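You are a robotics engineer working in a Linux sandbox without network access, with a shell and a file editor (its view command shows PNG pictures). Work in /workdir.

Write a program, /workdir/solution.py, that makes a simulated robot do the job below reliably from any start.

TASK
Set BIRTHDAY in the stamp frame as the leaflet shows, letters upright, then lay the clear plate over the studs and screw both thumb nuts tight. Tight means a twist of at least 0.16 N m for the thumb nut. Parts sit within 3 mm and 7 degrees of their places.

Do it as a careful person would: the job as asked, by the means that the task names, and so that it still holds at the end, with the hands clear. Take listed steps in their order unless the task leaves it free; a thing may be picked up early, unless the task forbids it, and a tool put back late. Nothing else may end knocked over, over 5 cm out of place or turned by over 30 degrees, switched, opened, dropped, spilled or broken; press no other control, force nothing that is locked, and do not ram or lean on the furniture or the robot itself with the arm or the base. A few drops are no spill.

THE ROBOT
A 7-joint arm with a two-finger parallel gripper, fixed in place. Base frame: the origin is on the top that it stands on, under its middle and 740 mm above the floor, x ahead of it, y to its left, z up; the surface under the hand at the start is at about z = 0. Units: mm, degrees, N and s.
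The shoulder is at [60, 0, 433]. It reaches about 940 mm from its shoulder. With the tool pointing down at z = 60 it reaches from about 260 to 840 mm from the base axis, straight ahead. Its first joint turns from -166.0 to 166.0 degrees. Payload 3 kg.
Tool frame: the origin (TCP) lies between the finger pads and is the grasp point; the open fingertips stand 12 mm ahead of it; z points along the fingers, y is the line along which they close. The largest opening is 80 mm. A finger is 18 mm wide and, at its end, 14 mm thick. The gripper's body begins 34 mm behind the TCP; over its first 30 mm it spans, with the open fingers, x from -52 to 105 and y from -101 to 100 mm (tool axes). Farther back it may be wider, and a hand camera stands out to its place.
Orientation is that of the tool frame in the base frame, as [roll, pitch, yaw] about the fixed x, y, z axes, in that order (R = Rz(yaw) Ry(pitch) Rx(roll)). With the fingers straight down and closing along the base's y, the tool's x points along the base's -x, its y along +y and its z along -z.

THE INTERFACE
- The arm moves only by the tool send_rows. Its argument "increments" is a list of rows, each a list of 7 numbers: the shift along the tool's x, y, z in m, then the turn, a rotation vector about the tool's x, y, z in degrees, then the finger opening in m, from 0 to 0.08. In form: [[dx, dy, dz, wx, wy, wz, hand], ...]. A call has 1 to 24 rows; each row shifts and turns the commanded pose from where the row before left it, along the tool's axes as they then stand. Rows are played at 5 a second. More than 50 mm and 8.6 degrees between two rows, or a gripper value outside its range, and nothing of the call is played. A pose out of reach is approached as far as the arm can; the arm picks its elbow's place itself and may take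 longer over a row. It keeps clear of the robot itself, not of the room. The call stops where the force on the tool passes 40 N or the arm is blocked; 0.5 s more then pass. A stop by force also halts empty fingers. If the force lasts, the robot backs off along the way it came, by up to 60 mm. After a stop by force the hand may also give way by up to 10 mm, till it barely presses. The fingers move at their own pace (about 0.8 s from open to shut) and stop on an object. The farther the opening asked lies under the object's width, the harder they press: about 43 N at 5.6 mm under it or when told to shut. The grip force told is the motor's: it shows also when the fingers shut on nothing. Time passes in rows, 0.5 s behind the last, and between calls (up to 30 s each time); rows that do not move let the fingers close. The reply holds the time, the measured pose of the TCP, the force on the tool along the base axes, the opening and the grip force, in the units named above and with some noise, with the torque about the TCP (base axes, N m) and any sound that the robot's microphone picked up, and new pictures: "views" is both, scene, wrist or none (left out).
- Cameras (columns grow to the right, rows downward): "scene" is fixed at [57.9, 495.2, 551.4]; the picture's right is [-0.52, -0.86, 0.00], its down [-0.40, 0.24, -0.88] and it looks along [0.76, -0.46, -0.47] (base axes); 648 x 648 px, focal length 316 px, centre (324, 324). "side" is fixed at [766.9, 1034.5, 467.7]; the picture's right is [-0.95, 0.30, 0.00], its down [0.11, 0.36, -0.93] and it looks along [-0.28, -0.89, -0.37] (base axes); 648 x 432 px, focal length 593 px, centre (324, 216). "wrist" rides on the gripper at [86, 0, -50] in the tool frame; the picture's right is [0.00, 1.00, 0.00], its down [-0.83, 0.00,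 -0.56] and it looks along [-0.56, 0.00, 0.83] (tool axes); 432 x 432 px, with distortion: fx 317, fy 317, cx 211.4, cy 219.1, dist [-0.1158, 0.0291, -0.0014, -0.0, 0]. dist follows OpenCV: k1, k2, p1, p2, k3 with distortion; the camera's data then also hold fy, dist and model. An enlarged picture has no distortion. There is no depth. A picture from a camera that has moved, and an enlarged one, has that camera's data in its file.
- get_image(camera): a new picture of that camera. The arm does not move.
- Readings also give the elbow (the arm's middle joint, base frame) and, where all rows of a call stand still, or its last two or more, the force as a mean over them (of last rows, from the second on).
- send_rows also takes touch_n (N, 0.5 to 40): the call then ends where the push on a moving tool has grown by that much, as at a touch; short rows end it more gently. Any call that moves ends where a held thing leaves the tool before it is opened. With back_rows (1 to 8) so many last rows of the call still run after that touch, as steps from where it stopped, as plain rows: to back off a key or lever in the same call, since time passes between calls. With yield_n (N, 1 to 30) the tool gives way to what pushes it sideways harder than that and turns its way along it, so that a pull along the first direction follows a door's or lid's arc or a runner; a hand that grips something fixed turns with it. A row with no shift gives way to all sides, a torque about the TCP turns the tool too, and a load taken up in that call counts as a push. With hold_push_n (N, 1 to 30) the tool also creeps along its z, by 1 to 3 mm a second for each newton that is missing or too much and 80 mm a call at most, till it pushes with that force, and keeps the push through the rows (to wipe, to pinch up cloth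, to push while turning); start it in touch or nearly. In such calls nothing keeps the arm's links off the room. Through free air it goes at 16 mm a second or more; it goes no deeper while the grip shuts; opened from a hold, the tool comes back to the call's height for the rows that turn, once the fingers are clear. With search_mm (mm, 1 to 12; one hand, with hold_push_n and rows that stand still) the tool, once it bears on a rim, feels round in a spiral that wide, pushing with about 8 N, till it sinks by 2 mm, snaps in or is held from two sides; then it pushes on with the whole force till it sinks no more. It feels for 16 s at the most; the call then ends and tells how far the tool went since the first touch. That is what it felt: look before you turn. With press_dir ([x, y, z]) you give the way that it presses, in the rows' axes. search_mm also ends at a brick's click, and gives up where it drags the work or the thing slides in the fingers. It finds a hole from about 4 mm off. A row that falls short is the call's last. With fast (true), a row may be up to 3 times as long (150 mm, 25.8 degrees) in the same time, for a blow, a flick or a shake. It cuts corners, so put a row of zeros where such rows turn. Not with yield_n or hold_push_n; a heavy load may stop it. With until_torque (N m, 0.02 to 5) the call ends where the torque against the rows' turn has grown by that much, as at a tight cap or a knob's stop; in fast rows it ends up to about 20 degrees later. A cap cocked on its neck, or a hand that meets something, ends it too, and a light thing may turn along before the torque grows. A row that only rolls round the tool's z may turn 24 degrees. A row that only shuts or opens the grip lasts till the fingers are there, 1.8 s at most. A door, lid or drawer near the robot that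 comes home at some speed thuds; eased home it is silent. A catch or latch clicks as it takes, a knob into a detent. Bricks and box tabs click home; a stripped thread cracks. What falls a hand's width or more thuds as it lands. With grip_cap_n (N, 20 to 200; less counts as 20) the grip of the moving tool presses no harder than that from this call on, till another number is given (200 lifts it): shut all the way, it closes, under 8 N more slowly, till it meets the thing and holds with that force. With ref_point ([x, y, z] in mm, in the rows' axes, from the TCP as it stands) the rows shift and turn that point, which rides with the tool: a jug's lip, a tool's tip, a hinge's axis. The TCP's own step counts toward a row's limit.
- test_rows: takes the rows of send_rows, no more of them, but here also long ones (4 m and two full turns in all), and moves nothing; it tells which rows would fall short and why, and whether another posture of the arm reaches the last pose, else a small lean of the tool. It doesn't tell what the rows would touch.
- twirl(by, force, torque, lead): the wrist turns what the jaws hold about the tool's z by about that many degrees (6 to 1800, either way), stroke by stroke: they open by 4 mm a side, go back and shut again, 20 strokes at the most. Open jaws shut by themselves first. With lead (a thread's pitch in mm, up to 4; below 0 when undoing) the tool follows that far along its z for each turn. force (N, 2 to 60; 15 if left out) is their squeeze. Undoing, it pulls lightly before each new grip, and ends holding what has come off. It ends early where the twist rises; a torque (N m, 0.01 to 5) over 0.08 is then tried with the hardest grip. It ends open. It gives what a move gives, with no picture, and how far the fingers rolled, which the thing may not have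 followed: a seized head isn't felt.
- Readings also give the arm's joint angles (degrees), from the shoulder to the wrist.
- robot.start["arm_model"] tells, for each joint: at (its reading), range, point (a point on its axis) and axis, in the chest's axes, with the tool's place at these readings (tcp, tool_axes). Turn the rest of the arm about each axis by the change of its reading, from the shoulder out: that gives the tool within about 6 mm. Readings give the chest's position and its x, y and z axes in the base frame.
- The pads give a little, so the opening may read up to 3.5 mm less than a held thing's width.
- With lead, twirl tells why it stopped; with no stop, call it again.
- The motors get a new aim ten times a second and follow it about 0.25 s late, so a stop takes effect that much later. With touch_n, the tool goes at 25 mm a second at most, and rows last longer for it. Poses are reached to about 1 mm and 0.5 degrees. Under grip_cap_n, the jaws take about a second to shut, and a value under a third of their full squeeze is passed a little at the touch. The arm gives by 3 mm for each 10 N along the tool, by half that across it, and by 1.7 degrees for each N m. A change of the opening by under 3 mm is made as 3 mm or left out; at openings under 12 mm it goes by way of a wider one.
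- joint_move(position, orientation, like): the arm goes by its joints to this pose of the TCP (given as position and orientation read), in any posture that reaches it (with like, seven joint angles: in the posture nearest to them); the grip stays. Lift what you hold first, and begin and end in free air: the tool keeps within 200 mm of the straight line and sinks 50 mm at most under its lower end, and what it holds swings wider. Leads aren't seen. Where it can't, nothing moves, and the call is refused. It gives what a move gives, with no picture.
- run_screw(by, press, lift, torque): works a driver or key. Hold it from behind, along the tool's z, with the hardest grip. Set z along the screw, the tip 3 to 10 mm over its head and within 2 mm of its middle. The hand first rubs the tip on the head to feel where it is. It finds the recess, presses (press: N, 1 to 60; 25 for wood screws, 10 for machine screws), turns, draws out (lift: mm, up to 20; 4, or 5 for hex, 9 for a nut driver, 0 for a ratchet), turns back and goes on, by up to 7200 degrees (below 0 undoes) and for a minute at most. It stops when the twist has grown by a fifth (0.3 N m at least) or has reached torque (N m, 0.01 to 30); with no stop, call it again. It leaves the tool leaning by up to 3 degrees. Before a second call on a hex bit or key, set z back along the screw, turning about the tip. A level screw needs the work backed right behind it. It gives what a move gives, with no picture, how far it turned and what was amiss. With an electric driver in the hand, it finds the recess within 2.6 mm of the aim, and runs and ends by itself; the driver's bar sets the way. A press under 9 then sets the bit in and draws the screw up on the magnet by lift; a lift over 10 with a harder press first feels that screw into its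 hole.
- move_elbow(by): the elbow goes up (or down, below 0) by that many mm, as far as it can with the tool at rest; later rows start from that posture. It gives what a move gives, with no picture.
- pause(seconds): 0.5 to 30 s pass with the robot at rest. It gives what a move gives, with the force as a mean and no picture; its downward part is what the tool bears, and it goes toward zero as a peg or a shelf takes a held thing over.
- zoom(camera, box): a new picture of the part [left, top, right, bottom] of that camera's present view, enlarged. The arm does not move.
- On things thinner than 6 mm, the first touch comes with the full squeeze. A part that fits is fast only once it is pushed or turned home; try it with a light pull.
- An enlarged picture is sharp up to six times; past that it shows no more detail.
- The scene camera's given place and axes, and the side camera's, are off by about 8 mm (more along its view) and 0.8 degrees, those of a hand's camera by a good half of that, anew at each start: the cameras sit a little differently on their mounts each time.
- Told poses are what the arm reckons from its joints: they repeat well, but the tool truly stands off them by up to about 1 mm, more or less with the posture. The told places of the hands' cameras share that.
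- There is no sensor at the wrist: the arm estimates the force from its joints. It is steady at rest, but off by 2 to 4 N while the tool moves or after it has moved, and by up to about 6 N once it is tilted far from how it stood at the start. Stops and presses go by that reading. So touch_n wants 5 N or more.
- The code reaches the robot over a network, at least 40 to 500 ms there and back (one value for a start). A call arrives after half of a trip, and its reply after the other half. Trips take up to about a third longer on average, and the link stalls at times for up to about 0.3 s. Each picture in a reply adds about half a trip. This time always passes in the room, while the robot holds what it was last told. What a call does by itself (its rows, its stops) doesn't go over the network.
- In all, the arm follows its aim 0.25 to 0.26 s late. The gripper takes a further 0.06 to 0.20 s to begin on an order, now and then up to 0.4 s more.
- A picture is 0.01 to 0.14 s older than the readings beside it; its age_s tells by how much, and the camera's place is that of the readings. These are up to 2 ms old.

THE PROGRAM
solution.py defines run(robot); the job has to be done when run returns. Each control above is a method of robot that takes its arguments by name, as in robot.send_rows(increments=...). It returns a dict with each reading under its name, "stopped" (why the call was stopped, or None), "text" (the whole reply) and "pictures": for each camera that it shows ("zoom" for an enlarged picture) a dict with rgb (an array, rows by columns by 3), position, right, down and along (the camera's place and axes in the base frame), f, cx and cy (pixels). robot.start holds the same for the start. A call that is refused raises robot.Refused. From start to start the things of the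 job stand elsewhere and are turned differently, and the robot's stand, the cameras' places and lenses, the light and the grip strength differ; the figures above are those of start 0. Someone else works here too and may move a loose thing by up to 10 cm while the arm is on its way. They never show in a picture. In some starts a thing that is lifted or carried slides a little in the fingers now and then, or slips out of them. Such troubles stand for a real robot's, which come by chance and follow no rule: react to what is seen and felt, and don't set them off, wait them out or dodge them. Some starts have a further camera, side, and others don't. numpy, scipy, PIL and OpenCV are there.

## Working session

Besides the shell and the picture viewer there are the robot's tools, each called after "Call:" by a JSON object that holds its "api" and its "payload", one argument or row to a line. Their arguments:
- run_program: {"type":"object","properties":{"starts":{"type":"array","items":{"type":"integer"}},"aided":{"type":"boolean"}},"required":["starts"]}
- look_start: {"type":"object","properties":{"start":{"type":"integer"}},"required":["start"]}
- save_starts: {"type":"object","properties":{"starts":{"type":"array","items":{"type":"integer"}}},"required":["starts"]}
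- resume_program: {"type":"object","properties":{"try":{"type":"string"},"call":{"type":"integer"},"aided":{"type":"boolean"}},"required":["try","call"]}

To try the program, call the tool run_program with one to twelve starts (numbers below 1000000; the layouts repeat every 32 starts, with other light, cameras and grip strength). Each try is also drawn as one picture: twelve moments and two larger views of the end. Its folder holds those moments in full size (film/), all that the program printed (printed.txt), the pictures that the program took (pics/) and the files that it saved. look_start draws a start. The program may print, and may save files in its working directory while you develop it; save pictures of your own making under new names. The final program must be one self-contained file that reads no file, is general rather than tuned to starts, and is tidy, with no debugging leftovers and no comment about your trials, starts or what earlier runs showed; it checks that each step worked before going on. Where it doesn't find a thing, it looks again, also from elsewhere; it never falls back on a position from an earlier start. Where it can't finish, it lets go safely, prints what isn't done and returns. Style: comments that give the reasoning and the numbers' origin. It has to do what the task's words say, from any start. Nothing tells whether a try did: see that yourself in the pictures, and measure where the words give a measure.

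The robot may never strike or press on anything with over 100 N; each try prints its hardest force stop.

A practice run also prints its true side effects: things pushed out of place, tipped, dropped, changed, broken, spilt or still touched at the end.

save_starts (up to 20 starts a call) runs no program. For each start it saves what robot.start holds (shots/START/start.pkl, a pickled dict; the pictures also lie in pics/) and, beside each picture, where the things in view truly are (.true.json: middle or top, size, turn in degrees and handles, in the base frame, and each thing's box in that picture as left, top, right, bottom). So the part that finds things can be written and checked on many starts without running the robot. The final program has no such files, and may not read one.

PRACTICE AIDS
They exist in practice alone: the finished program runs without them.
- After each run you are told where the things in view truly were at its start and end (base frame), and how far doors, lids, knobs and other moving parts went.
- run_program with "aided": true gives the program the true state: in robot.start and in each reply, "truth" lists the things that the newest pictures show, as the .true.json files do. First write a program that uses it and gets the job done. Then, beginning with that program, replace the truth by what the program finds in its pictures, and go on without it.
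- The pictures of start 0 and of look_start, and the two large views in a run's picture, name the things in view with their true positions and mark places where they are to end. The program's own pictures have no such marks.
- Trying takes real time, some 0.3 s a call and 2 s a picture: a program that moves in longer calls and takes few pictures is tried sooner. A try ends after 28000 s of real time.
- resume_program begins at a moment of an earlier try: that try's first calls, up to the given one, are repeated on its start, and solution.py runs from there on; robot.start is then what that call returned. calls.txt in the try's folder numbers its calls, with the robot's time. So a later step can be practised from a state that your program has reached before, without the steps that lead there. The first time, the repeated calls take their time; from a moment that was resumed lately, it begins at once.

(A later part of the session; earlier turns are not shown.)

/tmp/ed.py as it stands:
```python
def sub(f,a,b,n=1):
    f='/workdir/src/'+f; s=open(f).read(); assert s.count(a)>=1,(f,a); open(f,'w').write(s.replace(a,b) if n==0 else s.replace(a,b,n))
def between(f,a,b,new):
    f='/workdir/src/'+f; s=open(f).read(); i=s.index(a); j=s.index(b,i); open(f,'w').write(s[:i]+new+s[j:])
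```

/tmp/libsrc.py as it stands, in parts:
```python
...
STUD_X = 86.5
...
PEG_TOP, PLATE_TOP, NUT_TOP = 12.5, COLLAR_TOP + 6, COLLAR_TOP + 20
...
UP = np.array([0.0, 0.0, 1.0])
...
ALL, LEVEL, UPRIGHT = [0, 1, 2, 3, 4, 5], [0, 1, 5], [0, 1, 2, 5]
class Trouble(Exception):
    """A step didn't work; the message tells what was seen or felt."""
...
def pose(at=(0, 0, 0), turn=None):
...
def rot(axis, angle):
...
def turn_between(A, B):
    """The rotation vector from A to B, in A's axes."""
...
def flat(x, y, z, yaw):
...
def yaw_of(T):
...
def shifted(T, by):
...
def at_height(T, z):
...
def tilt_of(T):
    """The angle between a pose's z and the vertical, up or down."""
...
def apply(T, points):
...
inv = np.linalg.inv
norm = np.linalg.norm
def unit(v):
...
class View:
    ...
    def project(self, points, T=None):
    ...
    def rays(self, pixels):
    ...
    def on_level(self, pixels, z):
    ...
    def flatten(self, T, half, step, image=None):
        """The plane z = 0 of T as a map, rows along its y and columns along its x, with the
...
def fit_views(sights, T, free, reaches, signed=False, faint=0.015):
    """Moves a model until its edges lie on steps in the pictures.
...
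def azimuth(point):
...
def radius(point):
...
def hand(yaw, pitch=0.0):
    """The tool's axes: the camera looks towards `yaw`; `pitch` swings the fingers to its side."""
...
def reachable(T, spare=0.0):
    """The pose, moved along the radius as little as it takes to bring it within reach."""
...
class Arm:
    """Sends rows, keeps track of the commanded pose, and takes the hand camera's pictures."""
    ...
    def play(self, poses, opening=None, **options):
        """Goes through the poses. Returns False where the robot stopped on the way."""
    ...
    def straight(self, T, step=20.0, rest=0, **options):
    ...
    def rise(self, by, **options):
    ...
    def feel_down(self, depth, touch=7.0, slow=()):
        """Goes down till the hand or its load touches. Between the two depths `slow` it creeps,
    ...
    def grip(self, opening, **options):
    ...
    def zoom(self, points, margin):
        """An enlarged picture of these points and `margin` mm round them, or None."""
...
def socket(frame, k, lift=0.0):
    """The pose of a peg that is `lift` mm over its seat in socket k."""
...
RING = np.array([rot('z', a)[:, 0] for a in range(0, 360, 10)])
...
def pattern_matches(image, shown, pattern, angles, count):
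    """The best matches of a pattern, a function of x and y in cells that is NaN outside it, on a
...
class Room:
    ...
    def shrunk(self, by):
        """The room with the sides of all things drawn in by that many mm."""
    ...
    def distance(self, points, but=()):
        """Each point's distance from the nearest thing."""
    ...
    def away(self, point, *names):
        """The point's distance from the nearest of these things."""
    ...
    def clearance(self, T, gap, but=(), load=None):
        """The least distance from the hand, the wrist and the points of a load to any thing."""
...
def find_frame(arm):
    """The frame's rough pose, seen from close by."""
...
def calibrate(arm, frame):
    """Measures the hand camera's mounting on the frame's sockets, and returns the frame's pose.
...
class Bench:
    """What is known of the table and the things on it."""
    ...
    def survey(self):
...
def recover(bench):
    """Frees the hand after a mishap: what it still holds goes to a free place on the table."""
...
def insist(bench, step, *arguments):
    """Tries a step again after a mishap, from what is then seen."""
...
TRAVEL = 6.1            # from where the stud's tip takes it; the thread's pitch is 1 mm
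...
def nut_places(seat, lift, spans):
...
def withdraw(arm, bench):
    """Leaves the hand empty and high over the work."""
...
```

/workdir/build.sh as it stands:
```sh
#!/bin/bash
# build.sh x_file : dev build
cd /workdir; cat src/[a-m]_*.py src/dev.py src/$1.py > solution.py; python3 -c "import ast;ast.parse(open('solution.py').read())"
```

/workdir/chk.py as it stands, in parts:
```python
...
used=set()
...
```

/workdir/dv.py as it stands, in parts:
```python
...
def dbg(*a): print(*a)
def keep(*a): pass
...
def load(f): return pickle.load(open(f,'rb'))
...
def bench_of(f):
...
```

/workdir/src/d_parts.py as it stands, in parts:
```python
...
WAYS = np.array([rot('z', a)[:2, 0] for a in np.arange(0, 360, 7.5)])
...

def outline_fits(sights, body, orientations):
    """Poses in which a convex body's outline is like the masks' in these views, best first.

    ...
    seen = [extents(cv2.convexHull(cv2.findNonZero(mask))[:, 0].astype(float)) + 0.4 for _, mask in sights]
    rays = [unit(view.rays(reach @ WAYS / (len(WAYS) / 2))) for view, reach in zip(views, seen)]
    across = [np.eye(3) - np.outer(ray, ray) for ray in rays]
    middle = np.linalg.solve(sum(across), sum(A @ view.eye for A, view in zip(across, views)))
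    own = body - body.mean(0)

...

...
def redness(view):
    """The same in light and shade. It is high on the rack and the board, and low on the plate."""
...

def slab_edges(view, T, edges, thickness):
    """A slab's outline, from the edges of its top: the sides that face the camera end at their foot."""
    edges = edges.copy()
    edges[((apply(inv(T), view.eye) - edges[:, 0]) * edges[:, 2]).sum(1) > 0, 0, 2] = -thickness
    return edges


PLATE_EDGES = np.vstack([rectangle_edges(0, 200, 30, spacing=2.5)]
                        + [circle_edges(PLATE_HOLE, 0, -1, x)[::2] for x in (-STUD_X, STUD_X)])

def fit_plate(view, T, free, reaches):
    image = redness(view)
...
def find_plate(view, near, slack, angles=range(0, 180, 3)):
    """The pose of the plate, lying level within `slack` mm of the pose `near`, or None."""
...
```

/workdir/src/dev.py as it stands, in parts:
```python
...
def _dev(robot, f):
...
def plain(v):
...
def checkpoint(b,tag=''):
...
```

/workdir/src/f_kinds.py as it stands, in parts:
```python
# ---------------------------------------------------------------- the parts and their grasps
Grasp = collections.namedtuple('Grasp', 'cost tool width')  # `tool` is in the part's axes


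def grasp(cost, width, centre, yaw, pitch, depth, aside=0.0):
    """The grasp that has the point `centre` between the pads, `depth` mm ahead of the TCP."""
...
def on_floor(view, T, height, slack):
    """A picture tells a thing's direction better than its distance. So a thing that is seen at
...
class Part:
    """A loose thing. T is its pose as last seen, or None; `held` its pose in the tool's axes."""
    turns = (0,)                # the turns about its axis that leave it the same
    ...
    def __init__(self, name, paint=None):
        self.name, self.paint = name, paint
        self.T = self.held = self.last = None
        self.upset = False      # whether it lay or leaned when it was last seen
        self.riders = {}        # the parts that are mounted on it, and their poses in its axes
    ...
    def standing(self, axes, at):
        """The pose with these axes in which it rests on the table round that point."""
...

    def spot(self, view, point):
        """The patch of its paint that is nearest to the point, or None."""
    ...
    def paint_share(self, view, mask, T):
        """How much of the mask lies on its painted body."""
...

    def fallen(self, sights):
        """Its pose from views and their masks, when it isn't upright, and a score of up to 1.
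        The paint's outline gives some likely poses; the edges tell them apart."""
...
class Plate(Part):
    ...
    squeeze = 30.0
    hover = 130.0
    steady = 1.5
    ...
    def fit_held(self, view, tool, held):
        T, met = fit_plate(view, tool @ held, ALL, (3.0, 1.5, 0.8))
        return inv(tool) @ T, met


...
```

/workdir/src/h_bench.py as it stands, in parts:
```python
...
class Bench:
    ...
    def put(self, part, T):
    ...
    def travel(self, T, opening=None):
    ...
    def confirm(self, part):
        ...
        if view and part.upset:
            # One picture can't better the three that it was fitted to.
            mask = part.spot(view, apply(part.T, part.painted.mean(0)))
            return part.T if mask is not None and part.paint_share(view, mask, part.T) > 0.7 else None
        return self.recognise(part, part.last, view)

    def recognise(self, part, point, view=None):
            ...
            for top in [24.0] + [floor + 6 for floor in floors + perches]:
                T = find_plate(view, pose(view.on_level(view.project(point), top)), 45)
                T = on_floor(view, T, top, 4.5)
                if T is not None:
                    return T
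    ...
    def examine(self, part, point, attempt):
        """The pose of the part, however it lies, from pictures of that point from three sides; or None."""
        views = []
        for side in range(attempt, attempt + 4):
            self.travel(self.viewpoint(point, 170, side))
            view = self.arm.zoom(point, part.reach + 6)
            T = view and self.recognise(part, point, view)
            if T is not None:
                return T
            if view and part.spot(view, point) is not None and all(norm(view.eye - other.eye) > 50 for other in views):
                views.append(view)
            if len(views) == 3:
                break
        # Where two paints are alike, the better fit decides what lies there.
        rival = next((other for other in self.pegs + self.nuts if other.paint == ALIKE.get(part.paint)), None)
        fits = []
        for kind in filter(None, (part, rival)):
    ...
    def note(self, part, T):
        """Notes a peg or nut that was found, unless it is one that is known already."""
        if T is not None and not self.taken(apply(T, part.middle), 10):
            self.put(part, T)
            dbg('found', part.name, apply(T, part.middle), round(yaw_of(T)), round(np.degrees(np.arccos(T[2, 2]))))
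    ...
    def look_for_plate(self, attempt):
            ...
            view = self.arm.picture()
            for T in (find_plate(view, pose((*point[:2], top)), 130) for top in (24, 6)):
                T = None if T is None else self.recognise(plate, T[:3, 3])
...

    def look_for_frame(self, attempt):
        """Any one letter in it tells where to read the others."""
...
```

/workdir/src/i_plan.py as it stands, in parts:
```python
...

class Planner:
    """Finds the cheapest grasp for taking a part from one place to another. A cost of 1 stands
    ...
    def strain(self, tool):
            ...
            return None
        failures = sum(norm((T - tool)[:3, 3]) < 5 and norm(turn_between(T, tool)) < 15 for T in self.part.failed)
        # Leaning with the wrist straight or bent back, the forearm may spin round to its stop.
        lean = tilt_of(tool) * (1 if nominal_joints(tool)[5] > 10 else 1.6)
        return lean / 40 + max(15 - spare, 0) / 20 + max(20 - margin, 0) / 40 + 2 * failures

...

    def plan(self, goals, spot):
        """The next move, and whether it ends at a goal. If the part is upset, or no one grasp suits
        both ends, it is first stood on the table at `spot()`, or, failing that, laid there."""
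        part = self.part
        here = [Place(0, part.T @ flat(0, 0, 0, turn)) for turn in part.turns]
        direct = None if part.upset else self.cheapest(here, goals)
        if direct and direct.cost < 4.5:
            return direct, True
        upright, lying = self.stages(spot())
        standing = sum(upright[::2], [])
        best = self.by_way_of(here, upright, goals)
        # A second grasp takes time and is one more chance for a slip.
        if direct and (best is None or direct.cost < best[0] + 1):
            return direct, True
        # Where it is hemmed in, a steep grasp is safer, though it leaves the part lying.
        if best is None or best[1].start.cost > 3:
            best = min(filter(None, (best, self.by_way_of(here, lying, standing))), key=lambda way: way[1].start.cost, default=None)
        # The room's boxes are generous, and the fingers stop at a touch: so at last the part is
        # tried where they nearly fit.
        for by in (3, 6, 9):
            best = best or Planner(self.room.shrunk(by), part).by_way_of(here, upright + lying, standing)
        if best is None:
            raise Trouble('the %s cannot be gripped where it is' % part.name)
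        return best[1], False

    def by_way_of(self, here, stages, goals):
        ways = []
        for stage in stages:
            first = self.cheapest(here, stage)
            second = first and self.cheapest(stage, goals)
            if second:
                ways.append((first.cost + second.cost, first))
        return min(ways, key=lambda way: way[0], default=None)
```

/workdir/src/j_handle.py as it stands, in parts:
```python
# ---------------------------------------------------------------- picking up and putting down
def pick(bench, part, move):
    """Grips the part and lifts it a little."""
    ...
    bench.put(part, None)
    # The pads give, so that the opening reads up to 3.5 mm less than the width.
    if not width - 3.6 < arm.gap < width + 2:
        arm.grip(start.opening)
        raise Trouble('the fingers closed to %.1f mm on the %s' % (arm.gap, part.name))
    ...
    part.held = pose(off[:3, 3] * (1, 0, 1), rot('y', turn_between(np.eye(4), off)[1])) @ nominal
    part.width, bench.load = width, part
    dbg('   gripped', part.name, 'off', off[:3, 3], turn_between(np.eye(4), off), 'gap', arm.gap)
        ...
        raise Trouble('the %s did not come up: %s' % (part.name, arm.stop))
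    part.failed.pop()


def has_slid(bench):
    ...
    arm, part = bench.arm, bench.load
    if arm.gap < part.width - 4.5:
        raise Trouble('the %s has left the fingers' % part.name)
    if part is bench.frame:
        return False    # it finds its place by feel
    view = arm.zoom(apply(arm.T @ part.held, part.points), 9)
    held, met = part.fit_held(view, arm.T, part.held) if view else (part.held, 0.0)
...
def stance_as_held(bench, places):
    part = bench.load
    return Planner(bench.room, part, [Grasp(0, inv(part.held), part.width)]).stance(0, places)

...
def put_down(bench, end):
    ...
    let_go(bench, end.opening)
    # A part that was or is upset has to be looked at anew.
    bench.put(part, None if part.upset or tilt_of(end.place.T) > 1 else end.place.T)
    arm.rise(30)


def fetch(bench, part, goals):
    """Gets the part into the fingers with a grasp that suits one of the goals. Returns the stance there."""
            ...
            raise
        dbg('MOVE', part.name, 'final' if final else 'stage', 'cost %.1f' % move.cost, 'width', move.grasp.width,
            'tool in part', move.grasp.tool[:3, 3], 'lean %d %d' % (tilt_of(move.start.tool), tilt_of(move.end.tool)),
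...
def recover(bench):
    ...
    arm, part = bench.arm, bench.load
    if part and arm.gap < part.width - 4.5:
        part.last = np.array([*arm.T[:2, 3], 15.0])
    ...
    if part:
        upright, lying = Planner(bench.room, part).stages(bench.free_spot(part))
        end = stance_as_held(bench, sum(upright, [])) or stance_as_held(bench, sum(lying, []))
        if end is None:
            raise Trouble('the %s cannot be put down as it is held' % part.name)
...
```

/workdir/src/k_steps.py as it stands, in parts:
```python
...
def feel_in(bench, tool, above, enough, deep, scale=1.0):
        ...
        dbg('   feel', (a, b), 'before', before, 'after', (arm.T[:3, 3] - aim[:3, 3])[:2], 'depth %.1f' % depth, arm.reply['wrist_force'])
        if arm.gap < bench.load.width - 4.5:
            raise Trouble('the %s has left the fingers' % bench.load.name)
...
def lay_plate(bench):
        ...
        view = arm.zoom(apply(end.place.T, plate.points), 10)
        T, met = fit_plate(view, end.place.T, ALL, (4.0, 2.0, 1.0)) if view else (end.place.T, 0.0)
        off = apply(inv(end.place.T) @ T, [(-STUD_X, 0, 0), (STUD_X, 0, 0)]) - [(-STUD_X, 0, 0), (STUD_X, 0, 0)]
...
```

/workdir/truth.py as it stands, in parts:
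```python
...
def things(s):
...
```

```bash
cd /workdir && cat > /tmp/e3.py <<'E'
from ed import *
# ---- perception
sub('d_parts.py','''def outline_fits(sights, body, orientations):''','''def triangulate(views, pixels):
    """The point that is nearest to the rays through these pixels."""
    across = [np.eye(3) - np.outer(ray, ray) for view, at in zip(views, pixels) for ray in [unit(view.rays(at))]]
    return np.linalg.solve(sum(across), sum(A @ view.eye for A, view in zip(across, views)))


def outline_fits(sights, body, orientations):''')
between('d_parts.py','    rays = [unit(view.rays(reach @ WAYS','    own = body - body.mean(0)','''    middle = triangulate(views, [reach @ WAYS / (len(WAYS) / 2) for reach in seen])
''')
between('d_parts.py','def slab_edges(','PLATE_EDGES =','''def slab_edges(view, T, edges, thickness):
    """A slab's outline, from the edges of its top: the sides that face the camera end at their foot."""
    eye, edges = apply(inv(T), view.eye), edges.copy()
    edges[(((eye - edges[:, 0]) * edges[:, 2]).sum(1) > 0) == (eye[2] > 0), 0, 2] = -thickness
    return edges


''')
s=open('/workdir/src/d_parts.py').read()
i=s.index('def fit_plate(')
s=s[:i]+'''def fit_plate(views, T, free, reaches):
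    images = [redness(view) for view in views]
    for reach in reaches:
        T, met = fit_views([(view, image, slab_edges(view, T, PLATE_EDGES, 6)) for view, image in zip(views, images)],
                           T, free, (reach,), True, 0.003)
    return T, met


def match_plate(view, near, slack, least=0.55):
    """The rough pose of the plate, lying level within `slack` mm of the point `near`, or None."""
    step, rim = 2.0, 10.0
    image, shown = view.flatten(pose(near - 3 * UP), (slack + 115, slack + 115), step, -redness(view) / 100)
    if not shown.any():
        return None

    def paint(x, y):
        out = np.maximum(abs(x) * step - 100, abs(y) * step - 15)
        return np.where(out < rim, 1.0 * (out < 0), np.nan)

    score, column, row, angle = pattern_matches(image, shown, (paint, int(115 / step)), range(0, 180, 3), 1)[0]
    return pose(near) @ flat((column - len(image) // 2) * step, (row - len(image) // 2) * step, 0, angle) if score > least else None


def level_plate(view, near, slack):
    """The pose of the plate, lying level within `slack` mm of the point `near`, or None."""
    T = match_plate(view, near, slack)
    if T is None:
        return None
    # With an end out of view, the match may be far off along the plate; its holes tell the rest.
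    T, met = max((fit_plate([view], T @ pose((x, 0, 0)), UPRIGHT, (4.0, 2.0, 1.0)) for x in range(-24, 25, 6)),
                 key=lambda fit: fit[1])
    return T if met > 0.5 else None


def leaning_plate(views, near):
    """The pose of the plate however it lies, from views from several sides, or None."""
    matches = {view: T for view in views for T in [match_plate(view, near, 60, 0.35)] if T is not None}
    if len(matches) < 2:
        return None
    first = next(iter(matches.values()))[:3, 0]
    a, b = (triangulate(matches, [view.project(apply(T, (x * np.sign(T[:3, 0] @ first), 0, -3))) for view, T in matches.items()])
            for x in (-100, 100))
    along, across = unit(b - a), unit(np.cross(UP, b - a))
    axes = np.column_stack([along, across, np.cross(along, across)])
    T, met = max((fit_plate(views, pose((a + b) / 2, axes @ rot('x', roll)) @ pose(3 * UP), ALL, (10.0, 6.0, 3.0, 1.5))
                  for roll in (0, -25, 25, -55, 55)), key=lambda fit: fit[1])
    dbg('   leaning plate', apply(T, (0, 0, -3)), yaw_of(T), 'tilt %.1f met %.2f' % (tilt_of(T), met), len(matches))
    return T if met > 0.45 else None
'''
open('/workdir/src/d_parts.py','w').write(s)
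sub('k_steps.py','fit_plate(view, end.place.T','fit_plate([view], end.place.T')
# ---- parts
sub('f_kinds.py','''Grasp = collections.namedtuple('Grasp', 'cost tool width')  # `tool` is in the part's axes
''','''# `tool` is in the part's axes. A rough grasp isn't square to the part, which may turn in it.
Grasp = collections.namedtuple('Grasp', 'cost tool width rough', defaults=[False])
''')
sub('f_kinds.py','''        self.T = self.held = self.last = None
''','''        self.T = self.held = self.last = self.grip = None
''')
sub('f_kinds.py','''    """A loose thing. T is its pose as last seen, or None; `held` its pose in the tool's axes."""''','''    """A loose thing. T is its pose as last seen, or None, and `last` where its middle was last known.
    In the hand, `grip` is its grasp and `held` its pose in the tool's axes."""''')
sub('f_kinds.py','''    def spot(self, view, point):''','''    def rough_grasps(self):
        """Grasps of its head from all sides as it lies, with the fingers closing level."""
        centre, grasps = apply(self.T, self.bodies[0].mean(0)), []
        for yaw, pitch, (depth, extra) in itertools.product(range(0, 360, 15), range(-50, 51, 10), ((8, 0), (11, 0.7), (14, 2.0))):
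            tool = inv(self.T) @ grasp(0, 0, centre, yaw, pitch, depth).tool
            across = apply(inv(tool), self.points)[:, 1]
            width = np.ptp(across)
            grasps.append(Grasp(extra + width / 30, tool @ pose((0, across.min() + width / 2, 0)), width, True))
        return grasps

    def spot(self, view, point):''')
sub('f_kinds.py','''    def fallen(self, sights):
        """Its pose from views''','''    def still_leans(self, view):
        """Whether it is still as it was fitted. One picture can't better the three that were used."""
        mask = self.spot(view, apply(self.T, self.painted.mean(0)))
        return mask is not None and self.paint_share(view, mask, self.T) > 0.7

    def fallen(self, sights):
        """Its pose from views''')
sub('f_kinds.py','''        T, met = fit_plate(view, tool @ held, ALL, (3.0, 1.5, 0.8))
        return inv(tool) @ T, met
''','''        T, met = fit_plate([view], tool @ held, ALL, (3.0, 1.5, 0.8))
        return inv(tool) @ T, met

    def still_leans(self, view):
        T, met = fit_plate([view], self.T, LEVEL, (3.0, 1.5))
        return met > 0.35 and norm((T - self.T)[:3, 3]) < 4
''')
sub('f_kinds.py','''    hover = 130.0''','''    hover = 145.0''')
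# ---- bench
between('h_bench.py','''            # One picture can't better''','''        return self.recognise(part, part.last, view)''','''            return part.T if part.still_leans(view) else None
''')
sub('h_bench.py','''                T = find_plate(view, pose(view.on_level(view.project(point), top)), 45)
                T = on_floor(view, T, top, 4.5)
''','''                T = on_floor(view, level_plate(view, view.on_level(view.project(point), top), 45), top, 4.5)
''')
between('h_bench.py','''        views = []
        for side in range(attempt, attempt + 4):''','''        # Where two paints are alike''','''        views = []
        for side in range(6):
            if len(views) == 3 or side - len(views) == 4:
                break
            self.travel(self.viewpoint(point, 170, attempt + side))
            view = self.arm.zoom(point, part.reach + 6)
            T = view and self.recognise(part, point, view)
            if T is not None:
                return T
            mask = view and part.spot(view, point)
            if mask is not None and all(norm(view.eye - other.eye) > 50 for other in views):
                views.append(view)
                point = view.on_level(np.argwhere(mask).mean(0)[::-1], point[2])
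''')
sub('h_bench.py','''        """Notes a peg or nut that was found, unless it is one that is known already."""
        if T is not None and not self.taken(apply(T, part.middle), 10):
''','''        """Notes a peg or nut that was found, unless it is a known one or a spare: brown shows as orange."""
        if T is not None and not self.taken(apply(T, part.middle), 10) \\
                and self.room.away(apply(T, part.bodies[0].mean(0)), 'spares') > -1:
''')
between('h_bench.py','''            for T in (find_plate(view, pose((*point[:2], top)), 130)''','''    def look_for_frame''','''            rough = match_plate(view, np.array([*point[:2], 20]), 130, 0.4)
            if rough is None:
                continue
            T = self.recognise(plate, rough[:3, 3])
            if T is None or abs(T[2, 3] - 24) > 1 or plate.failed:
                # Off its rails it may lean on something, which only shows from several sides.
                views = []
                for side in range(3):
                    self.travel(self.viewpoint(rough[:3, 3], 290, attempt + side))
                    views += filter(None, [self.arm.zoom(apply(rough, plate.points), 30)])
                keep('plate%d' % self.arm.robot.n, ([plain(view) for view in views], rough, T))
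                leaning = leaning_plate(views, rough[:3, 3])
                if leaning is not None and (T is None or tilt_of(leaning) > 2.6):
                    T = leaning
            if T is not None:
                dbg('found plate', T[:3, 3], yaw_of(T), tilt_of(T))
                return self.put(plate, T)

''')
# ---- planner
sub('i_plan.py','''        failures = sum(norm((T - tool)[:3, 3]) < 5 and norm(turn_between(T, tool)) < 15 for T in self.part.failed)
''','''        # A grasp that failed counts twice, and once against all that close the same way.
        failures = sum(1 + (norm((T - tool)[:3, 3]) < 5 and norm(turn_between(T, tool)) < 15) for T in self.part.failed
                       if norm((T - tool)[:3, 3]) < 25 and abs(T[:3, 1] @ tool[:3, 1]) > 0.94)
''')
sub('i_plan.py','''max(20 - margin, 0) / 40 + 2 * failures''','''max(20 - margin, 0) / 40 + failures''')
between('i_plan.py','''    def plan(self, goals, spot):''','''    def by_way_of(''','''    def plan(self, goals, spot):
        """The next move or None, and whether it ends at a goal. If the part is upset, or no one grasp
        suits both ends, it first goes to the table at `spot()`."""
        direct = None if self.part.upset else self.cheapest(self.here, goals)
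        if direct and direct.cost < 4.5:
            return direct, True
        cost, first = self.staged(goals, spot())
        # A second grasp takes time and is one more chance for a slip.
        return (direct, True) if direct and direct.cost < cost + 1 else (first, False)

    def staged(self, goals, at):
        """The cost of the way over that point of the table, and its first move or None."""
        part = self.part
        upright, lying = self.stages(at)
        cost, first = self.by_way_of(upright, goals)
        if first and first.start.cost < 3:
            return cost, first
        # Where it is hemmed in or far off, it is safer just to get it out, though that leaves it
        # lying or takes a rough grasp.
        ways = [(0, cost, first), (0, *self.by_way_of(lying, sum(upright[::2], [])))]
        if part.paint:
            alike = [Place(0, part.standing(rot('z', yaw) @ part.T[:3, :3], at)) for yaw in range(0, 360, 30)]
            move = Planner(self.room, part, part.rough_grasps()).cheapest(self.here[:1], alike)
            ways.append((1.5, move and move.cost + 3, move))
        return min(((extra + move.start.cost, cost, move) for extra, cost, move in ways if move),
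                   key=lambda way: way[0], default=(0, np.inf, None))[1:]

    @functools.cached_property
    def here(self):
        return [Place(0, self.part.T @ flat(0, 0, 0, turn)) for turn in self.part.turns]

''')
s=open('/workdir/src/i_plan.py').read()
s=s[:s.index('    def by_way_of(')]+'''    def by_way_of(self, stages, goals):
        ways = []
        for stage in stages:
            first = self.cheapest(self.here, stage)
            second = first and self.cheapest(stage, goals)
            if second:
                ways.append((first.cost + second.cost, first))
        return min(ways, key=lambda way: way[0], default=(np.inf, None))

    def slide(self):
        """The hand's pose for pressing its shut fingertips on the part, and the shortest shift that
        brings the part into the open; or None."""
        part, room = self.part, self.room
        body, outline = apply(part.T, part.bodies[0]), part.outline(part.T)
        top, but = np.array([*body.mean(0)[:2], body[:, 2].max()]), ('table', part.name)
        # It may graze what it touches now, but not run into it.
        least = max(min(room.distance(outline, but).min(), 1) - 0.7, -2.5)
        tools = [pose(top - axes @ (0, 0, 12), axes) for roll in range(-180, 91, 30) for pitch in (0, -15, 15)
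                 for axes in [hand(azimuth(top) - roll, pitch)]]
        for length in (15, 30, 50, 80, 120, 170):
            ways = []
            for shift in RING * length:
                steps = np.linspace(0, 1, length // 5 + 1)[:, None] * shift
                # A finger needs 23 mm beside the widest part, the plate.
                if room.distance(body.mean(0) + shift, but)[0] < 38 or any(room.distance(outline + s, but).min() < least for s in steps):
                    continue
                for tool in tools:
                    poses = [shifted(tool, s) for s in steps[::-3]] + [tool]
                    strain = worst(self.strain, poses)
                    if strain is not None and all(room.clearance(T, 0, but) > 2 for T in poses):
                        ways.append((strain, tool, shift))
            if ways:
                return min(ways, key=lambda way: way[0])[1:]
        return None
'''
open('/workdir/src/i_plan.py','w').write(s)
# ---- handling
sub('j_handle.py','''    # The pads give, so that the opening reads up to 3.5 mm less than the width.
    if not width - 3.6 < arm.gap < width + 2:
''','''    if not holds(arm, move.grasp) or arm.gap > width + 2:
''')
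sub('j_handle.py','''def pick(bench, part, move):''','''def holds(arm, grip):
    """The pads give, so that the opening reads up to 3.5 mm less than the width. No part of a peg or
    a nut is thinner than 9 mm."""
    return arm.gap > (9 if grip.rough else grip.width) - 4


def pick(bench, part, move):''')
sub('j_handle.py','part.width, bench.load = width, part','part.grip, bench.load = move.grasp, part')
sub('j_handle.py','    part.failed.pop()\n','    part.failed.clear()\n')
sub('j_handle.py','''    if arm.gap < part.width - 4.5:
        raise Trouble('the %s has left the fingers' % part.name)
    if part is bench.frame:
        return False    # it finds its place by feel
''','''    if not holds(arm, part.grip):
        raise Trouble('the %s has left the fingers' % part.name)
    if part is bench.frame or part.grip.rough:
        return False    # it finds its place by feel
''')
sub('j_handle.py','[Grasp(0, inv(part.held), part.width)]','[part.grip._replace(tool=inv(part.held))]')
sub('j_handle.py','''    # A part that was or is upset has to be looked at anew.
    bench.put(part, None if part.upset or tilt_of(end.place.T) > 1 else end.place.T)
''','''    # A part that was or is upset, or may have turned, has to be looked at anew.
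    bench.put(part, None if part.upset or part.grip.rough or tilt_of(end.place.T) > 1 else end.place.T)
''')
between('j_handle.py','def fetch(bench, part, goals):',"        dbg('MOVE'",'''def drag(bench, part, tool, shift):
    """Slides a hemmed-in part into the open, with the shut fingertips pressed on its top."""
    arm = bench.arm
    dbg('DRAG', part.name, tool[:3, 3], shift)
    bench.travel(shifted(tool, 25 * UP), 0)
    bench.put(part, None)
    part.failed.clear()
    arm.feel_down(arm.T[2, 3] - part.last[2] - 8, 6, (22, 99))
    if not arm.stop:
        raise Trouble('the fingertips did not meet the ' + part.name)
    arm.straight(shifted(arm.aim, shift), 6, hold_push_n=6)
    part.last += shift
    arm.rise(40)


def fetch(bench, part, goals):
    """Gets the part into the fingers with a grasp that suits one of the goals. Returns the stance there."""
    for _ in range(8):
        bench.find(part)
        planner = Planner(bench.room, part)
        move, final = planner.plan(goals, lambda: bench.free_spot(part))
        slide = (move is None or len(part.failed) >= 4) and planner.slide()
        if slide:
            drag(bench, part, *slide)
            continue
        # The room's boxes are generous, and the fingers stop at a touch: so at last the part is
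        # tried where they nearly fit.
        for by in (3, 6, 9):
            move = move or Planner(bench.room.shrunk(by), part).staged(goals, bench.free_spot(part))[1]
        if move is None:
            bench.put(part, None)   # it may have been seen wrongly
            raise Trouble('the %s cannot be gripped where it is' % part.name)
''')
sub('j_handle.py',"'width', move.grasp.width,","'width', move.grasp.width, 'ROUGH' * move.grasp.rough,")
sub('j_handle.py','if part and arm.gap < part.width - 4.5:','if part and not holds(arm, part.grip):')
sub('j_handle.py','''        end = stance_as_held(bench, sum(upright, [])) or stance_as_held(bench, sum(lying, []))
        if end is None:''','''        end = stance_as_held(bench, sum(upright, [])) or stance_as_held(bench, sum(lying, [])) \\
            or stance_as_held(bench, part.as_it_lies(arm.T @ part.held, at))
        if end is None:''')
sub('j_handle.py','''        upright, lying = Planner(bench.room, part).stages(bench.free_spot(part))
''','''        at = bench.free_spot(part)
        upright, lying = Planner(bench.room, part).stages(at)
''')
sub('j_handle.py','part.as_it_lies(arm.T @ part.held, at)','as_it_lies(part, arm.T @ part.held, at)')
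sub('i_plan.py','''            alike = [Place(0, part.standing(rot('z', yaw) @ part.T[:3, :3], at)) for yaw in range(0, 360, 30)]
            move = Planner(self.room, part, part.rough_grasps()).cheapest(self.here[:1], alike)
''','''            move = Planner(self.room, part, part.rough_grasps()).cheapest(self.here[:1], as_it_lies(part, part.T, at))
''')
sub('i_plan.py','''class Planner:''','''def as_it_lies(part, T, at):
    """The places at that point of the table in which the part is tilted as it is at T."""
    return [Place(0, part.standing(rot('z', yaw) @ T[:3, :3], at)) for yaw in range(0, 360, 30)]


class Planner:''')
sub('k_steps.py','if arm.gap < bench.load.width - 4.5:','if not holds(arm, bench.load.grip):')
sub('x_stress.py','part.width','part.grip.width',0)
E
PYTHONPATH=/tmp:$PYTHONPATH python3 /tmp/e3.py && grep -n "\.width\b" src/*.py | cut -c1-150; ./build.sh x_all; python3 chk.py | tail
cat > /tmp/p26.py <<'E'
from dv import *
import time as _time
def show(b,part,goals):
    t=_time.time(); part.grip=None
    P=Planner(b.room,part); m,final=P.plan(goals,lambda:b.free_spot(part))
    if m: print(part.name,final,'cost %.1f start %.1f lean %d %d'%(m.cost,m.start.cost,tilt_of(m.start.tool),tilt_of(m.end.tool)),m.grasp.rough,m.grasp.width,m.start.tool[:3,3],yaw_of(m.start.tool),'%.1fs'%(_time.time()-t))
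    else: print(part.name,None,'%.1fs'%(_time.time()-t))
    t=_time.time(); s=P.slide(); print('   slide',s and (s[0][:3,3],tilt_of(s[0]),s[1]),'%.1fs'%(_time.time()-t))
b=bench_of('035_start26/ck82.pkl'); show(b,b.pegs[5],peg_places(b.frame.T,5))
b=bench_of('035_start28/ck77.pkl'); p=b.pegs[1]; b.put(p,load('runs/035_start28/fallen144.pkl')[3][0][0]); show(b,p,peg_places(b.frame.T,1))
for f,T in(('035_start1/ck407.pkl',flat(497,109,6,-136)),('035_start30/'+sorted(glob.glob('runs/035_start30/ck4*'))[0].split('/')[-1],flat(261,454,6,-91))):
    b=bench_of(f); b.put(b.plate,T); show(b,b.plate,[Place(0, b.frame.T @ flat(0, 0, PLATE_TOP, turn)) for turn in (0,180)])
E
PYTHONPATH=/workdir:$PYTHONPATH python3 /tmp/p26.py
```

```text
src/i_plan.py:86:                crowding = worst(self.crowding, tools, self.grasps[k].width)
src/j_handle.py:7:    return arm.gap > (9 if grip.rough else grip.width) - 4
src/j_handle.py:12:    arm, start, width = bench.arm, move.start, move.grasp.width
src/j_handle.py:143:        dbg('MOVE', part.name, 'final' if final else 'stage', 'cost %.1f' % move.cost, 'width', move.grasp.width, 'ROUGH' * move.g
src/x_stress.py:17:            if n: arm.play(route[k:k+n],part.grip.width+12)
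src/x_stress.py:18:            else: arm.grip(part.grip.width+12)
unused local wooden rim
unused local best_slide row
unused local free_spot yaw
unused local ways axis
unused local ways yaw
unused local slide top
unused local _short keys
undefined []
unused ['PLATE_HOLE', 'SOCKET_SIZE', 'auto_restore']
unused methods []
peg D False cost 4.5 start 2.1 lean 40 40 True 20.472138248769053 [421.81 754.6   35.43] 30.000000000000004 6.3s
   slide None 1.9s
peg I False cost 1.3 start 0.0 lean 0 0 True 38.584726566519386 [558.57 172.68  17.15] -90.0 4.3s
   slide None 0.0s
plate None 6.8s
   slide None 0.0s
plate None 6.5s
   slide None 0.0s
```

```bash
cd /workdir && cat > /tmp/p1.py <<'E'
from dv import *
b=bench_of('035_start1/ck407.pkl'); b.put(b.plate,flat(497,109,6,-136)); part=b.plate; room=b.room
body, outline = apply(part.T, part.bodies[0]), part.outline(part.T); but=('table',part.name)
print(room.distance(outline,but).min(), {n:round(room.away(body.mean(0),n),1) for n in room.things})
for length in (50,80,120,170):
  for shift in RING*length:
    steps = np.linspace(0, 1, length // 5 + 1)[:, None] * shift
    a,c=room.distance(body.mean(0) + shift, but)[0],min(room.distance(outline + s, but).min() for s in steps)
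    if c>-1: print(length,shift,a,c)
E
PYTHONPATH=/workdir:$PYTHONPATH python3 /tmp/p1.py
```

```text
-0.4439109787036273 {'table': np.float64(3.0), 'stand': np.float64(352.0), 'holder': np.float64(34.6), 'frame': np.float64(47.4), 'rack': np.float64(70.2), 'spares': np.float64(161.8), 'board': np.float64(15.9), 'leaflets': np.float64(149.8), 'wall': np.float64(345.2), 'other kit': np.float64(377.6), 'peg B': inf, 'peg R': inf, 'peg D': inf, 'peg I': inf, 'peg H': inf, 'peg Y': inf, 'peg T': inf, 'peg A': inf, 'first nut': np.float64(108.7), 'second nut': np.float64(251.7), 'plate': np.float64(-3.0)}
50 [32.14 38.3   0.  ] 20.47134705712159 -0.4439109787036273
50 [25.  43.3  0. ] 23.997758202368406 -0.4439109787036273
50 [-43.3 -25.    0. ] 21.809837887554295 -0.4439109787036273
50 [-38.3  -32.14   0.  ] 20.101436393625306 -0.4439109787036273
80 [51.42 61.28  0.  ] 23.196974512822408 -0.4439109787036273
80 [-61.28 -51.42   0.  ] 22.605117451228296 -0.4439109787036273
120 [77.13 91.93  0.  ] 22.844154140631588 -0.4439109787036273
120 [-91.93 -77.13   0.  ] 24.556641138634404 -0.4439109787036273
170 [109.27 130.23   0.  ] 19.17114493060575 -0.4439109787036273
```

```bash
cd /workdir && cat > /tmp/e4.py <<'E'
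from ed import *
s=open('/workdir/src/i_plan.py').read()
s=s[:s.index('    def slide(self):')]+'''    def slide(self):
        """The hand's poses for sliding the part into the open with the shut fingertips on it, or None."""
        part, room = self.part, self.room
        body, outline = apply(part.T, part.bodies[0]), part.outline(part.T)
        top, but = np.array([*body.mean(0)[:2], body[:, 2].max()]), ('table', part.name)
        # It may graze what it touches now, but not run into it.
        least = max(min(room.distance(outline, but).min(), 1) - 0.7, -2.5)
        # The shortest ways are searched in steps of 5 mm along its own sides.
        grid = 5 * rot('z', yaw_of(part.T))[:, :2]
        ways, seen = collections.deque([[(0, 0)]]), {(0, 0)}
        while ways and len(ways[0]) < 45:
            way = ways.popleft()
            shifts = np.array(way) @ grid.T
            # A finger needs 23 mm beside the widest part, the plate.
            if len(way) > 3 and room.distance(body.mean(0) + shifts[-1], but)[0] > 38:
                tools = [[pose(top + shift - axes @ (0, 0, 12), axes) for shift in shifts] for roll in range(-180, 91, 30)
                         for pitch in (0, -15, 15) for axes in [hand(azimuth(top) - roll, pitch)]]
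                strains = [(worst(self.strain, (poses[0], poses[-1])), poses) for poses in tools]
                return next((poses for _, poses in sorted((s for s in strains if s[0] is not None), key=lambda s: s[0])
                             if all(room.clearance(T, 0, but) > 2 for T in poses)), None)
            for step in sorted(itertools.product((-1, 0, 1), repeat=2), key=norm):
                cell = tuple(np.add(way[-1], step))
                if cell not in seen and room.distance(outline + grid @ cell, but).min() >= least:
                    ways.append(way + [cell])
                seen.add(cell)
        return None
'''
open('/workdir/src/i_plan.py','w').write(s)
between('j_handle.py','def drag(bench, part, tool, shift):','def fetch(','''def drag(bench, part, poses):
    """Slides a hemmed-in part into the open, with the shut fingertips pressed on its top."""
    arm = bench.arm
    dbg('DRAG', part.name, poses[0][:3, 3], (poses[-1] - poses[0])[:3, 3], len(poses))
    bench.travel(shifted(poses[0], 25 * UP), 0)
    bench.put(part, None)
    part.failed.clear()
    arm.feel_down(arm.T[2, 3] - part.last[2] - 8, 6, (22, 99))
    if not arm.stop:
        raise Trouble('the fingertips did not meet the ' + part.name)
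    for leg in np.array_split(poses[1:], len(poses) // 20 + 1):
        if not arm.play([at_height(T, arm.aim[2, 3]) for T in leg], hold_push_n=6):
            break
        arm.aim = at_height(arm.aim, arm.T[2, 3])
    part.last += (arm.T - poses[0])[:3, 3] * (1, 1, 0)
    arm.rise(40)


''')
sub('j_handle.py','drag(bench, part, *slide)','drag(bench, part, slide)')
E
PYTHONPATH=/tmp:$PYTHONPATH python3 /tmp/e4.py; sed -i "s/s and (s\[0\]\[:3,3\],tilt_of(s\[0\]),s\[1\])/s and (s[0][:3,3],tilt_of(s[0]),(s[-1]-s[0])[:3,3],len(s))/" /tmp/p26.py; PYTHONPATH=/workdir:$PYTHONPATH python3 /tmp/p26.py
```

```text
peg D False cost 4.5 start 2.1 lean 40 40 True 20.472138248769053 [421.81 754.6   35.43] 30.000000000000004 6.0s
   slide None 0.0s
peg I False cost 1.3 start 0.0 lean 0 0 True 38.584726566519386 [558.57 172.68  17.15] -90.0 4.2s
   slide (array([566.37, 172.68,  29.94]), np.float64(0.0), array([-139.62,   11.49,    0.  ]), 24) 0.4s
plate None 6.8s
   slide None 0.5s
plate None 6.5s
   slide None 0.5s
```

```bash
cd /workdir && cat > /tmp/p1.py <<'E'
from dv import *
import inspect
src=open('src/i_plan.py').read()
b=bench_of('035_start1/ck407.pkl'); b.put(b.plate,flat(497,109,6,-136)); part=b.plate; room=b.room
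body, outline = apply(part.T, part.bodies[0]), part.outline(part.T); but=('table',part.name)
grid = 5 * rot('z', yaw_of(part.T))[:, :2]
for j in range(-8,3):
    print(''.join('#' if room.distance(outline+grid@(i,j),but).min()<-1.1 else ('o' if room.distance(body.mean(0)+grid@(i,j),but)[0]>38 else '.') for i in range(-45,46)))
for n in room.things:
    for T,h in room.things[n][0][:1]:
        if n in('holder','rack','board','first nut','second nut','stand'): print(n,apply(inv(part.T),T[:3,3]),h)
E
PYTHONPATH=/workdir:$PYTHONPATH python3 /tmp/p1.py
```

```text
###########################################################################################
###########################################################################################
###########################################################################################
###########################################################################################
...........################################################################################
............................................................................####...........
............................................................................####...........
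............................................................................###############
####################################........................................###############
###########################################################################################
###########################################################################################
stand [ 417.24 -322.99   44.  ] [172.5 173.5  50. ]
holder [106.87 -67.11   0.5 ] [118.   34.    6.5]
rack [-164.8   -92.84    3.  ] [105.  56.   9.]
board [-22.79  53.12  -1.5 ] [180.   37.5   4.5]
first nut [-34.09 116.12   2.  ] [11.3  5.   6. ]
second nut [263.11 -13.63   2.  ] [11.3  5.   6. ]
```

```bash
cd /workdir && cat > /tmp/e5.py <<'E'
from ed import *
s=open('/workdir/src/i_plan.py').read()
s=s[:s.index('    def slide(self):')]+'''    def slide(self):
        """The hand's poses for sliding the plate, with the shut fingertips on it, to where there is
        room for a finger on each side; or None."""
        plate, room, but = self.part, self.room, ('table', self.part.name)
        outline, level = plate.outline(plate.T), flat(*plate.last, yaw_of(plate.T))
        fingers = apply(level, [[(x + dx, y, 0) for dx in (-11, 0, 11) for y in (-35, -26, -17, 17, 26, 35)] for x in range(-45, 46, 10)])
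        # It may graze what it touches now, but not run into it.
        least = max(min(room.distance(outline, but).min(), 1) - 0.7, -2.5)
        # The shortest ways are searched in steps of 4 mm along its own sides.
        grid = 4 * level[:3, :2]
        ways, seen = collections.deque([[(0, 0)]]), {(0, 0)}
        while ways and len(ways[0]) < 55:
            way = ways.popleft()
            shifts = np.array(way) @ grid.T
            if len(way) > 3 and any(room.distance(points + shifts[-1], but).min() > 0 for points in fingers):
                tools = [[pose(plate.last + shift + 3 * UP - axes @ (0, 0, 12), axes) for shift in shifts]
                         for turn in range(0, 360, 90) for pitch in (0, -15, 15) for axes in [hand(yaw_of(level) + turn, pitch)]]
                strains = [(worst(self.strain, (poses[0], poses[-1])), poses) for poses in tools]
                return next((poses for _, poses in sorted((s for s in strains if s[0] is not None), key=lambda s: s[0])
                             if all(room.clearance(T, 0, but) > 1 for T in poses)), None)
            for step in sorted(itertools.product((-1, 0, 1), repeat=2), key=norm):
                cell = tuple(np.add(way[-1], step))
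                if cell not in seen and room.distance(outline + grid @ cell, but).min() >= least:
                    ways.append(way + [cell])
                seen.add(cell)
        return None
'''
open('/workdir/src/i_plan.py','w').write(s)
sub('j_handle.py','slide = (move is None or len(part.failed) >= 4) and planner.slide()','slide = part is bench.plate and (move is None or len(part.failed) >= 2) and planner.slide()')
sub('j_handle.py','"""Slides a hemmed-in part into the open, with the shut fingertips pressed on its top."""','"""Slides the hemmed-in plate into the open, with the shut fingertips pressed on its top."""')
E
PYTHONPATH=/tmp:$PYTHONPATH python3 /tmp/e5.py; sed -i '/^b=bench_of(.035_start2[68]/d' /tmp/p26.py; PYTHONPATH=/workdir:$PYTHONPATH python3 /tmp/p26.py; sed -n '/^def fetch/,/^def recover/p' src/j_handle.py
```

```text
plate None 6.3s
   slide (array([497., 109.,  18.]), np.float64(0.0), array([143.97, 144.59,   0.  ]), 52) 1.0s
plate None 5.6s
   slide None 0.9s
def fetch(bench, part, goals):
    """Gets the part into the fingers with a grasp that suits one of the goals. Returns the stance there."""
    for _ in range(8):
        bench.find(part)
        planner = Planner(bench.room, part)
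        move, final = planner.plan(goals, lambda: bench.free_spot(part))
        slide = part is bench.plate and (move is None or len(part.failed) >= 2) and planner.slide()
        if slide:
            drag(bench, part, slide)
            continue
        # The room's boxes are generous, and the fingers stop at a touch: so at last the part is
        # tried where they nearly fit.
        for by in (3, 6, 9):
            move = move or Planner(bench.room.shrunk(by), part).staged(goals, bench.free_spot(part))[1]
        if move is None:
            bench.put(part, None)   # it may have been seen wrongly
            raise Trouble('the %s cannot be gripped where it is' % part.name)
        dbg('MOVE', part.name, 'final' if final else 'stage', 'cost %.1f' % move.cost, 'width', move.grasp.width, 'ROUGH' * move.grasp.rough,
            'tool in part', move.grasp.tool[:3, 3], 'lean %d %d' % (tilt_of(move.start.tool), tilt_of(move.end.tool)),
            'start %.1f end %.1f place %.1f' % (move.start.cost, move.end.cost, move.end.place.cost), 'cpu %d' % _time.process_time())
        pick(bench, part, move)
        if final:
            return move.end
        put_down(bench, move.end)
    raise Trouble('the %s did not stay as it was put down' % part.name)


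def recover(bench):
```

```bash
cd /workdir && cat > /tmp/p1.py <<'E'
from dv import *
b=bench_of('035_start30/'+sorted(glob.glob('runs/035_start30/ck4*'))[0].split('/')[-1]); b.put(b.plate,flat(261,454,6,-91)); plate=part=b.plate; room=b.room
outline, level = plate.outline(plate.T), flat(*plate.last, yaw_of(plate.T)); but=('table',part.name)
fingers = apply(level, [[(x + dx, y, 0) for dx in (-11, 0, 11) for y in (-35, -26, -17, 17, 26, 35)] for x in range(-45, 46, 10)])
least = max(min(room.distance(outline, but).min(), 1) - 0.7, -2.5); print(least)
grid = 4 * level[:3, :2]
for j in range(-5,7):
    print(''.join('#' if room.distance(outline+grid@(i,j),but).min()<least else ('o' if any(room.distance(p+grid@(i,j),but).min()>0 for p in fingers) else '.') for i in range(-60,61)))
for n in room.things:
    for T,h in room.things[n][0][:1]:
        if n in('holder','rack','board','first nut','second nut','stand'): print(n,apply(inv(part.T),T[:3,3]),h)
E
PYTHONPATH=/workdir:$PYTHONPATH python3 /tmp/p1.py
```

```text
0.30000000000000004
#########################################################################################################################
#########################################################################################################################
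#########################################################################################################################
#########################################################################################################################
#########################################################################################################################
ooooooo............................................................................................................oooooo
ooooooo............................................................................................................oooooo
ooooooo............................................................................................................oooooo
##################################################.................................................................oooooo
#########################################################################################################################
#########################################################################################################################
#########################################################################################################################
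stand [ 407.47 -281.43   44.  ] [172.5 173.5  50. ]
holder [132.41 -53.57   0.5 ] [118.   34.    6.5]
rack [-141.35  -73.2     3.  ] [105.  56.   9.]
board [ 2.81 66.72 -1.5 ] [180.   37.5   4.5]
first nut [ 81.35 126.64   2.  ] [11.3  5.   6. ]
second nut [272.11 113.88   2.  ] [11.3  5.   6. ]
```

```bash
cd /workdir && cat > /tmp/e6.py <<'E'
from ed import *
between('i_plan.py','        while ways and len(ways[0]) < 55:','            for step in sorted(','''        while ways and len(ways[0]) < 70:
            way = ways.popleft()
            shifts = np.array(way) @ grid.T
            if len(way) > 3 and any(room.distance(points + shifts[-1], but).min() > 0 for points in fingers):
                for pitch, turn in itertools.product((0, -15, 15), (90, 270, 0, 180)):
                    axes = hand(yaw_of(level) + turn, pitch)
                    poses = [pose(plate.last + shift + 3 * UP - axes @ (0, 0, 12), axes) for shift in shifts]
                    if worst(self.strain, poses[::-4]) is not None and all(room.clearance(T, 0, but) > 1 for T in poses[::2]):
                        return poses
                continue
''')
E
PYTHONPATH=/tmp:$PYTHONPATH python3 /tmp/e6.py; PYTHONPATH=/workdir:$PYTHONPATH python3 /tmp/p26.py
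cat > src/x_drop.py <<'E'

# dev only: drops parts at awkward places, and gets them back
import random as _random
def _truth(robot,name):
    return [(t['centre'],t['yaw'],t['tilt']) for t in robot.last if name in t['name']]
_NAMES=dict(zip('BIRTHDAY','red orange yellow green teal blue purple pink'.split()))
def _goals(bench,part):
    if part is bench.plate: return [Place(0, bench.frame.T @ flat(0, 0, PLATE_TOP, turn)) for turn in part.turns]
    if part in bench.nuts: return nut_places(bench.home @ pose((min((-STUD_X,STUD_X),key=lambda x:radius(apply(bench.home,(x,0,0)))), 0, NUT_TOP)), TRAVEL, ((90, 0), (45, 0.7)))
    return peg_places(bench.home,min((2,5),key=lambda k:radius(socket(bench.home,k)[:3,3])))
def _drop(bench,part,end,origin):
    arm=bench.arm; room=bench.room
    if part is bench.plate:
        u=_random.uniform(0.05,0.95); B=end.place.T@inv(part.held)
        at=origin*(1-u)+u*end.place.T[:3,3]+(_random.uniform(-15,15),_random.uniform(-15,15),0)
        T=shifted(B,at-end.place.T[:3,3]); T[2,3]=_random.uniform(72,90)
        way=unit((end.place.T[:3,3]-origin)*(1,1,0))
    else:
        while True:
            n=_random.choice(['rack','board','holder','spares','plate']); pts=room.things[n][1]
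            if not len(pts): continue
            at=pts[_random.randrange(len(pts))]+(_random.uniform(-15,15),_random.uniform(-15,15),0)
            if 340<radius(at) and radius(at)<720 and room.away(at,'leaflets')>60 and room.away(at,'other kit')>60: break
        T=pose((*at[:2],84),rot('z',azimuth(at)-azimuth(end.tool[:3,3]))@end.tool[:3,:3]); way=rot('z',_random.uniform(0,360))[:,0]
        T=reachable(T,10)
    v=_random.choice([10,20,30])
    bench.travel(reachable(shifted(T,-way*v*3),5))
    arm.play([reachable(shifted(T,way*v*k),5) for k in(-2,)]); arm.play([reachable(shifted(T,way*v*k),5) for k in(-1,0,1)],part.grip.width+12)
    arm.grip(0); dbg('FORCED DROP',part.name,arm.T[:3,3]); recover(bench)
def _test(robot):
    arm=Arm(robot); bench=Bench(arm, calibrate(arm, find_frame(arm))); bench.survey(); checkpoint(bench,'surveyed')
    far=max(bench.pegs,key=lambda p:radius(p.last) if p.last is not None else 0)
    for part,n in _PLAN(bench,far):
        origin=part.last.copy(); goals=_goals(bench,part)
        try:
            for k in range(n+1):
                t=arm.reply['clock']
                end=insist(bench,fetch,part,goals)
                if k: print('RECOVERED',part.name,int(arm.reply['clock']-t),'s'); dbg('RECOVERED',part.name,int(arm.reply['clock']-t))
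                if k<n:
                    try: _drop(bench,part,end,origin)
                    except Trouble as e: dbg('HARNESS',e); recover(bench)
            recover(bench)
        except Trouble as e:
            print('FAILED',part.name,e); dbg('FAILED',part.name,e); checkpoint(bench,'failed')
            try: recover(bench)
            except Trouble: break
    withdraw(arm,bench)
def _PLAN(bench,far): return [(far,2),(bench.nuts[0],1),(bench.plate,5)]
def run(robot):
    _random.seed(int(robot.start['pictures']['wrist']['rgb'].sum()))
    _dev(robot,_test)
E
./build.sh x_drop && python3 chk.py | tail -3
```

```text
plate None 6.5s
   slide (array([497., 109.,  18.]), np.float64(0.0), array([143.97, 144.59,   0.  ]), 52) 1.0s
plate None 5.8s
   slide (array([261., 454.,  18.]), np.float64(0.0), array([  3.77, 215.97,   0.  ]), 55) 1.0s
undefined []
unused ['PLATE_HOLE', 'SOCKET_SIZE', '_NAMES', '_truth', 'auto_restore', 'run']
unused methods []
```

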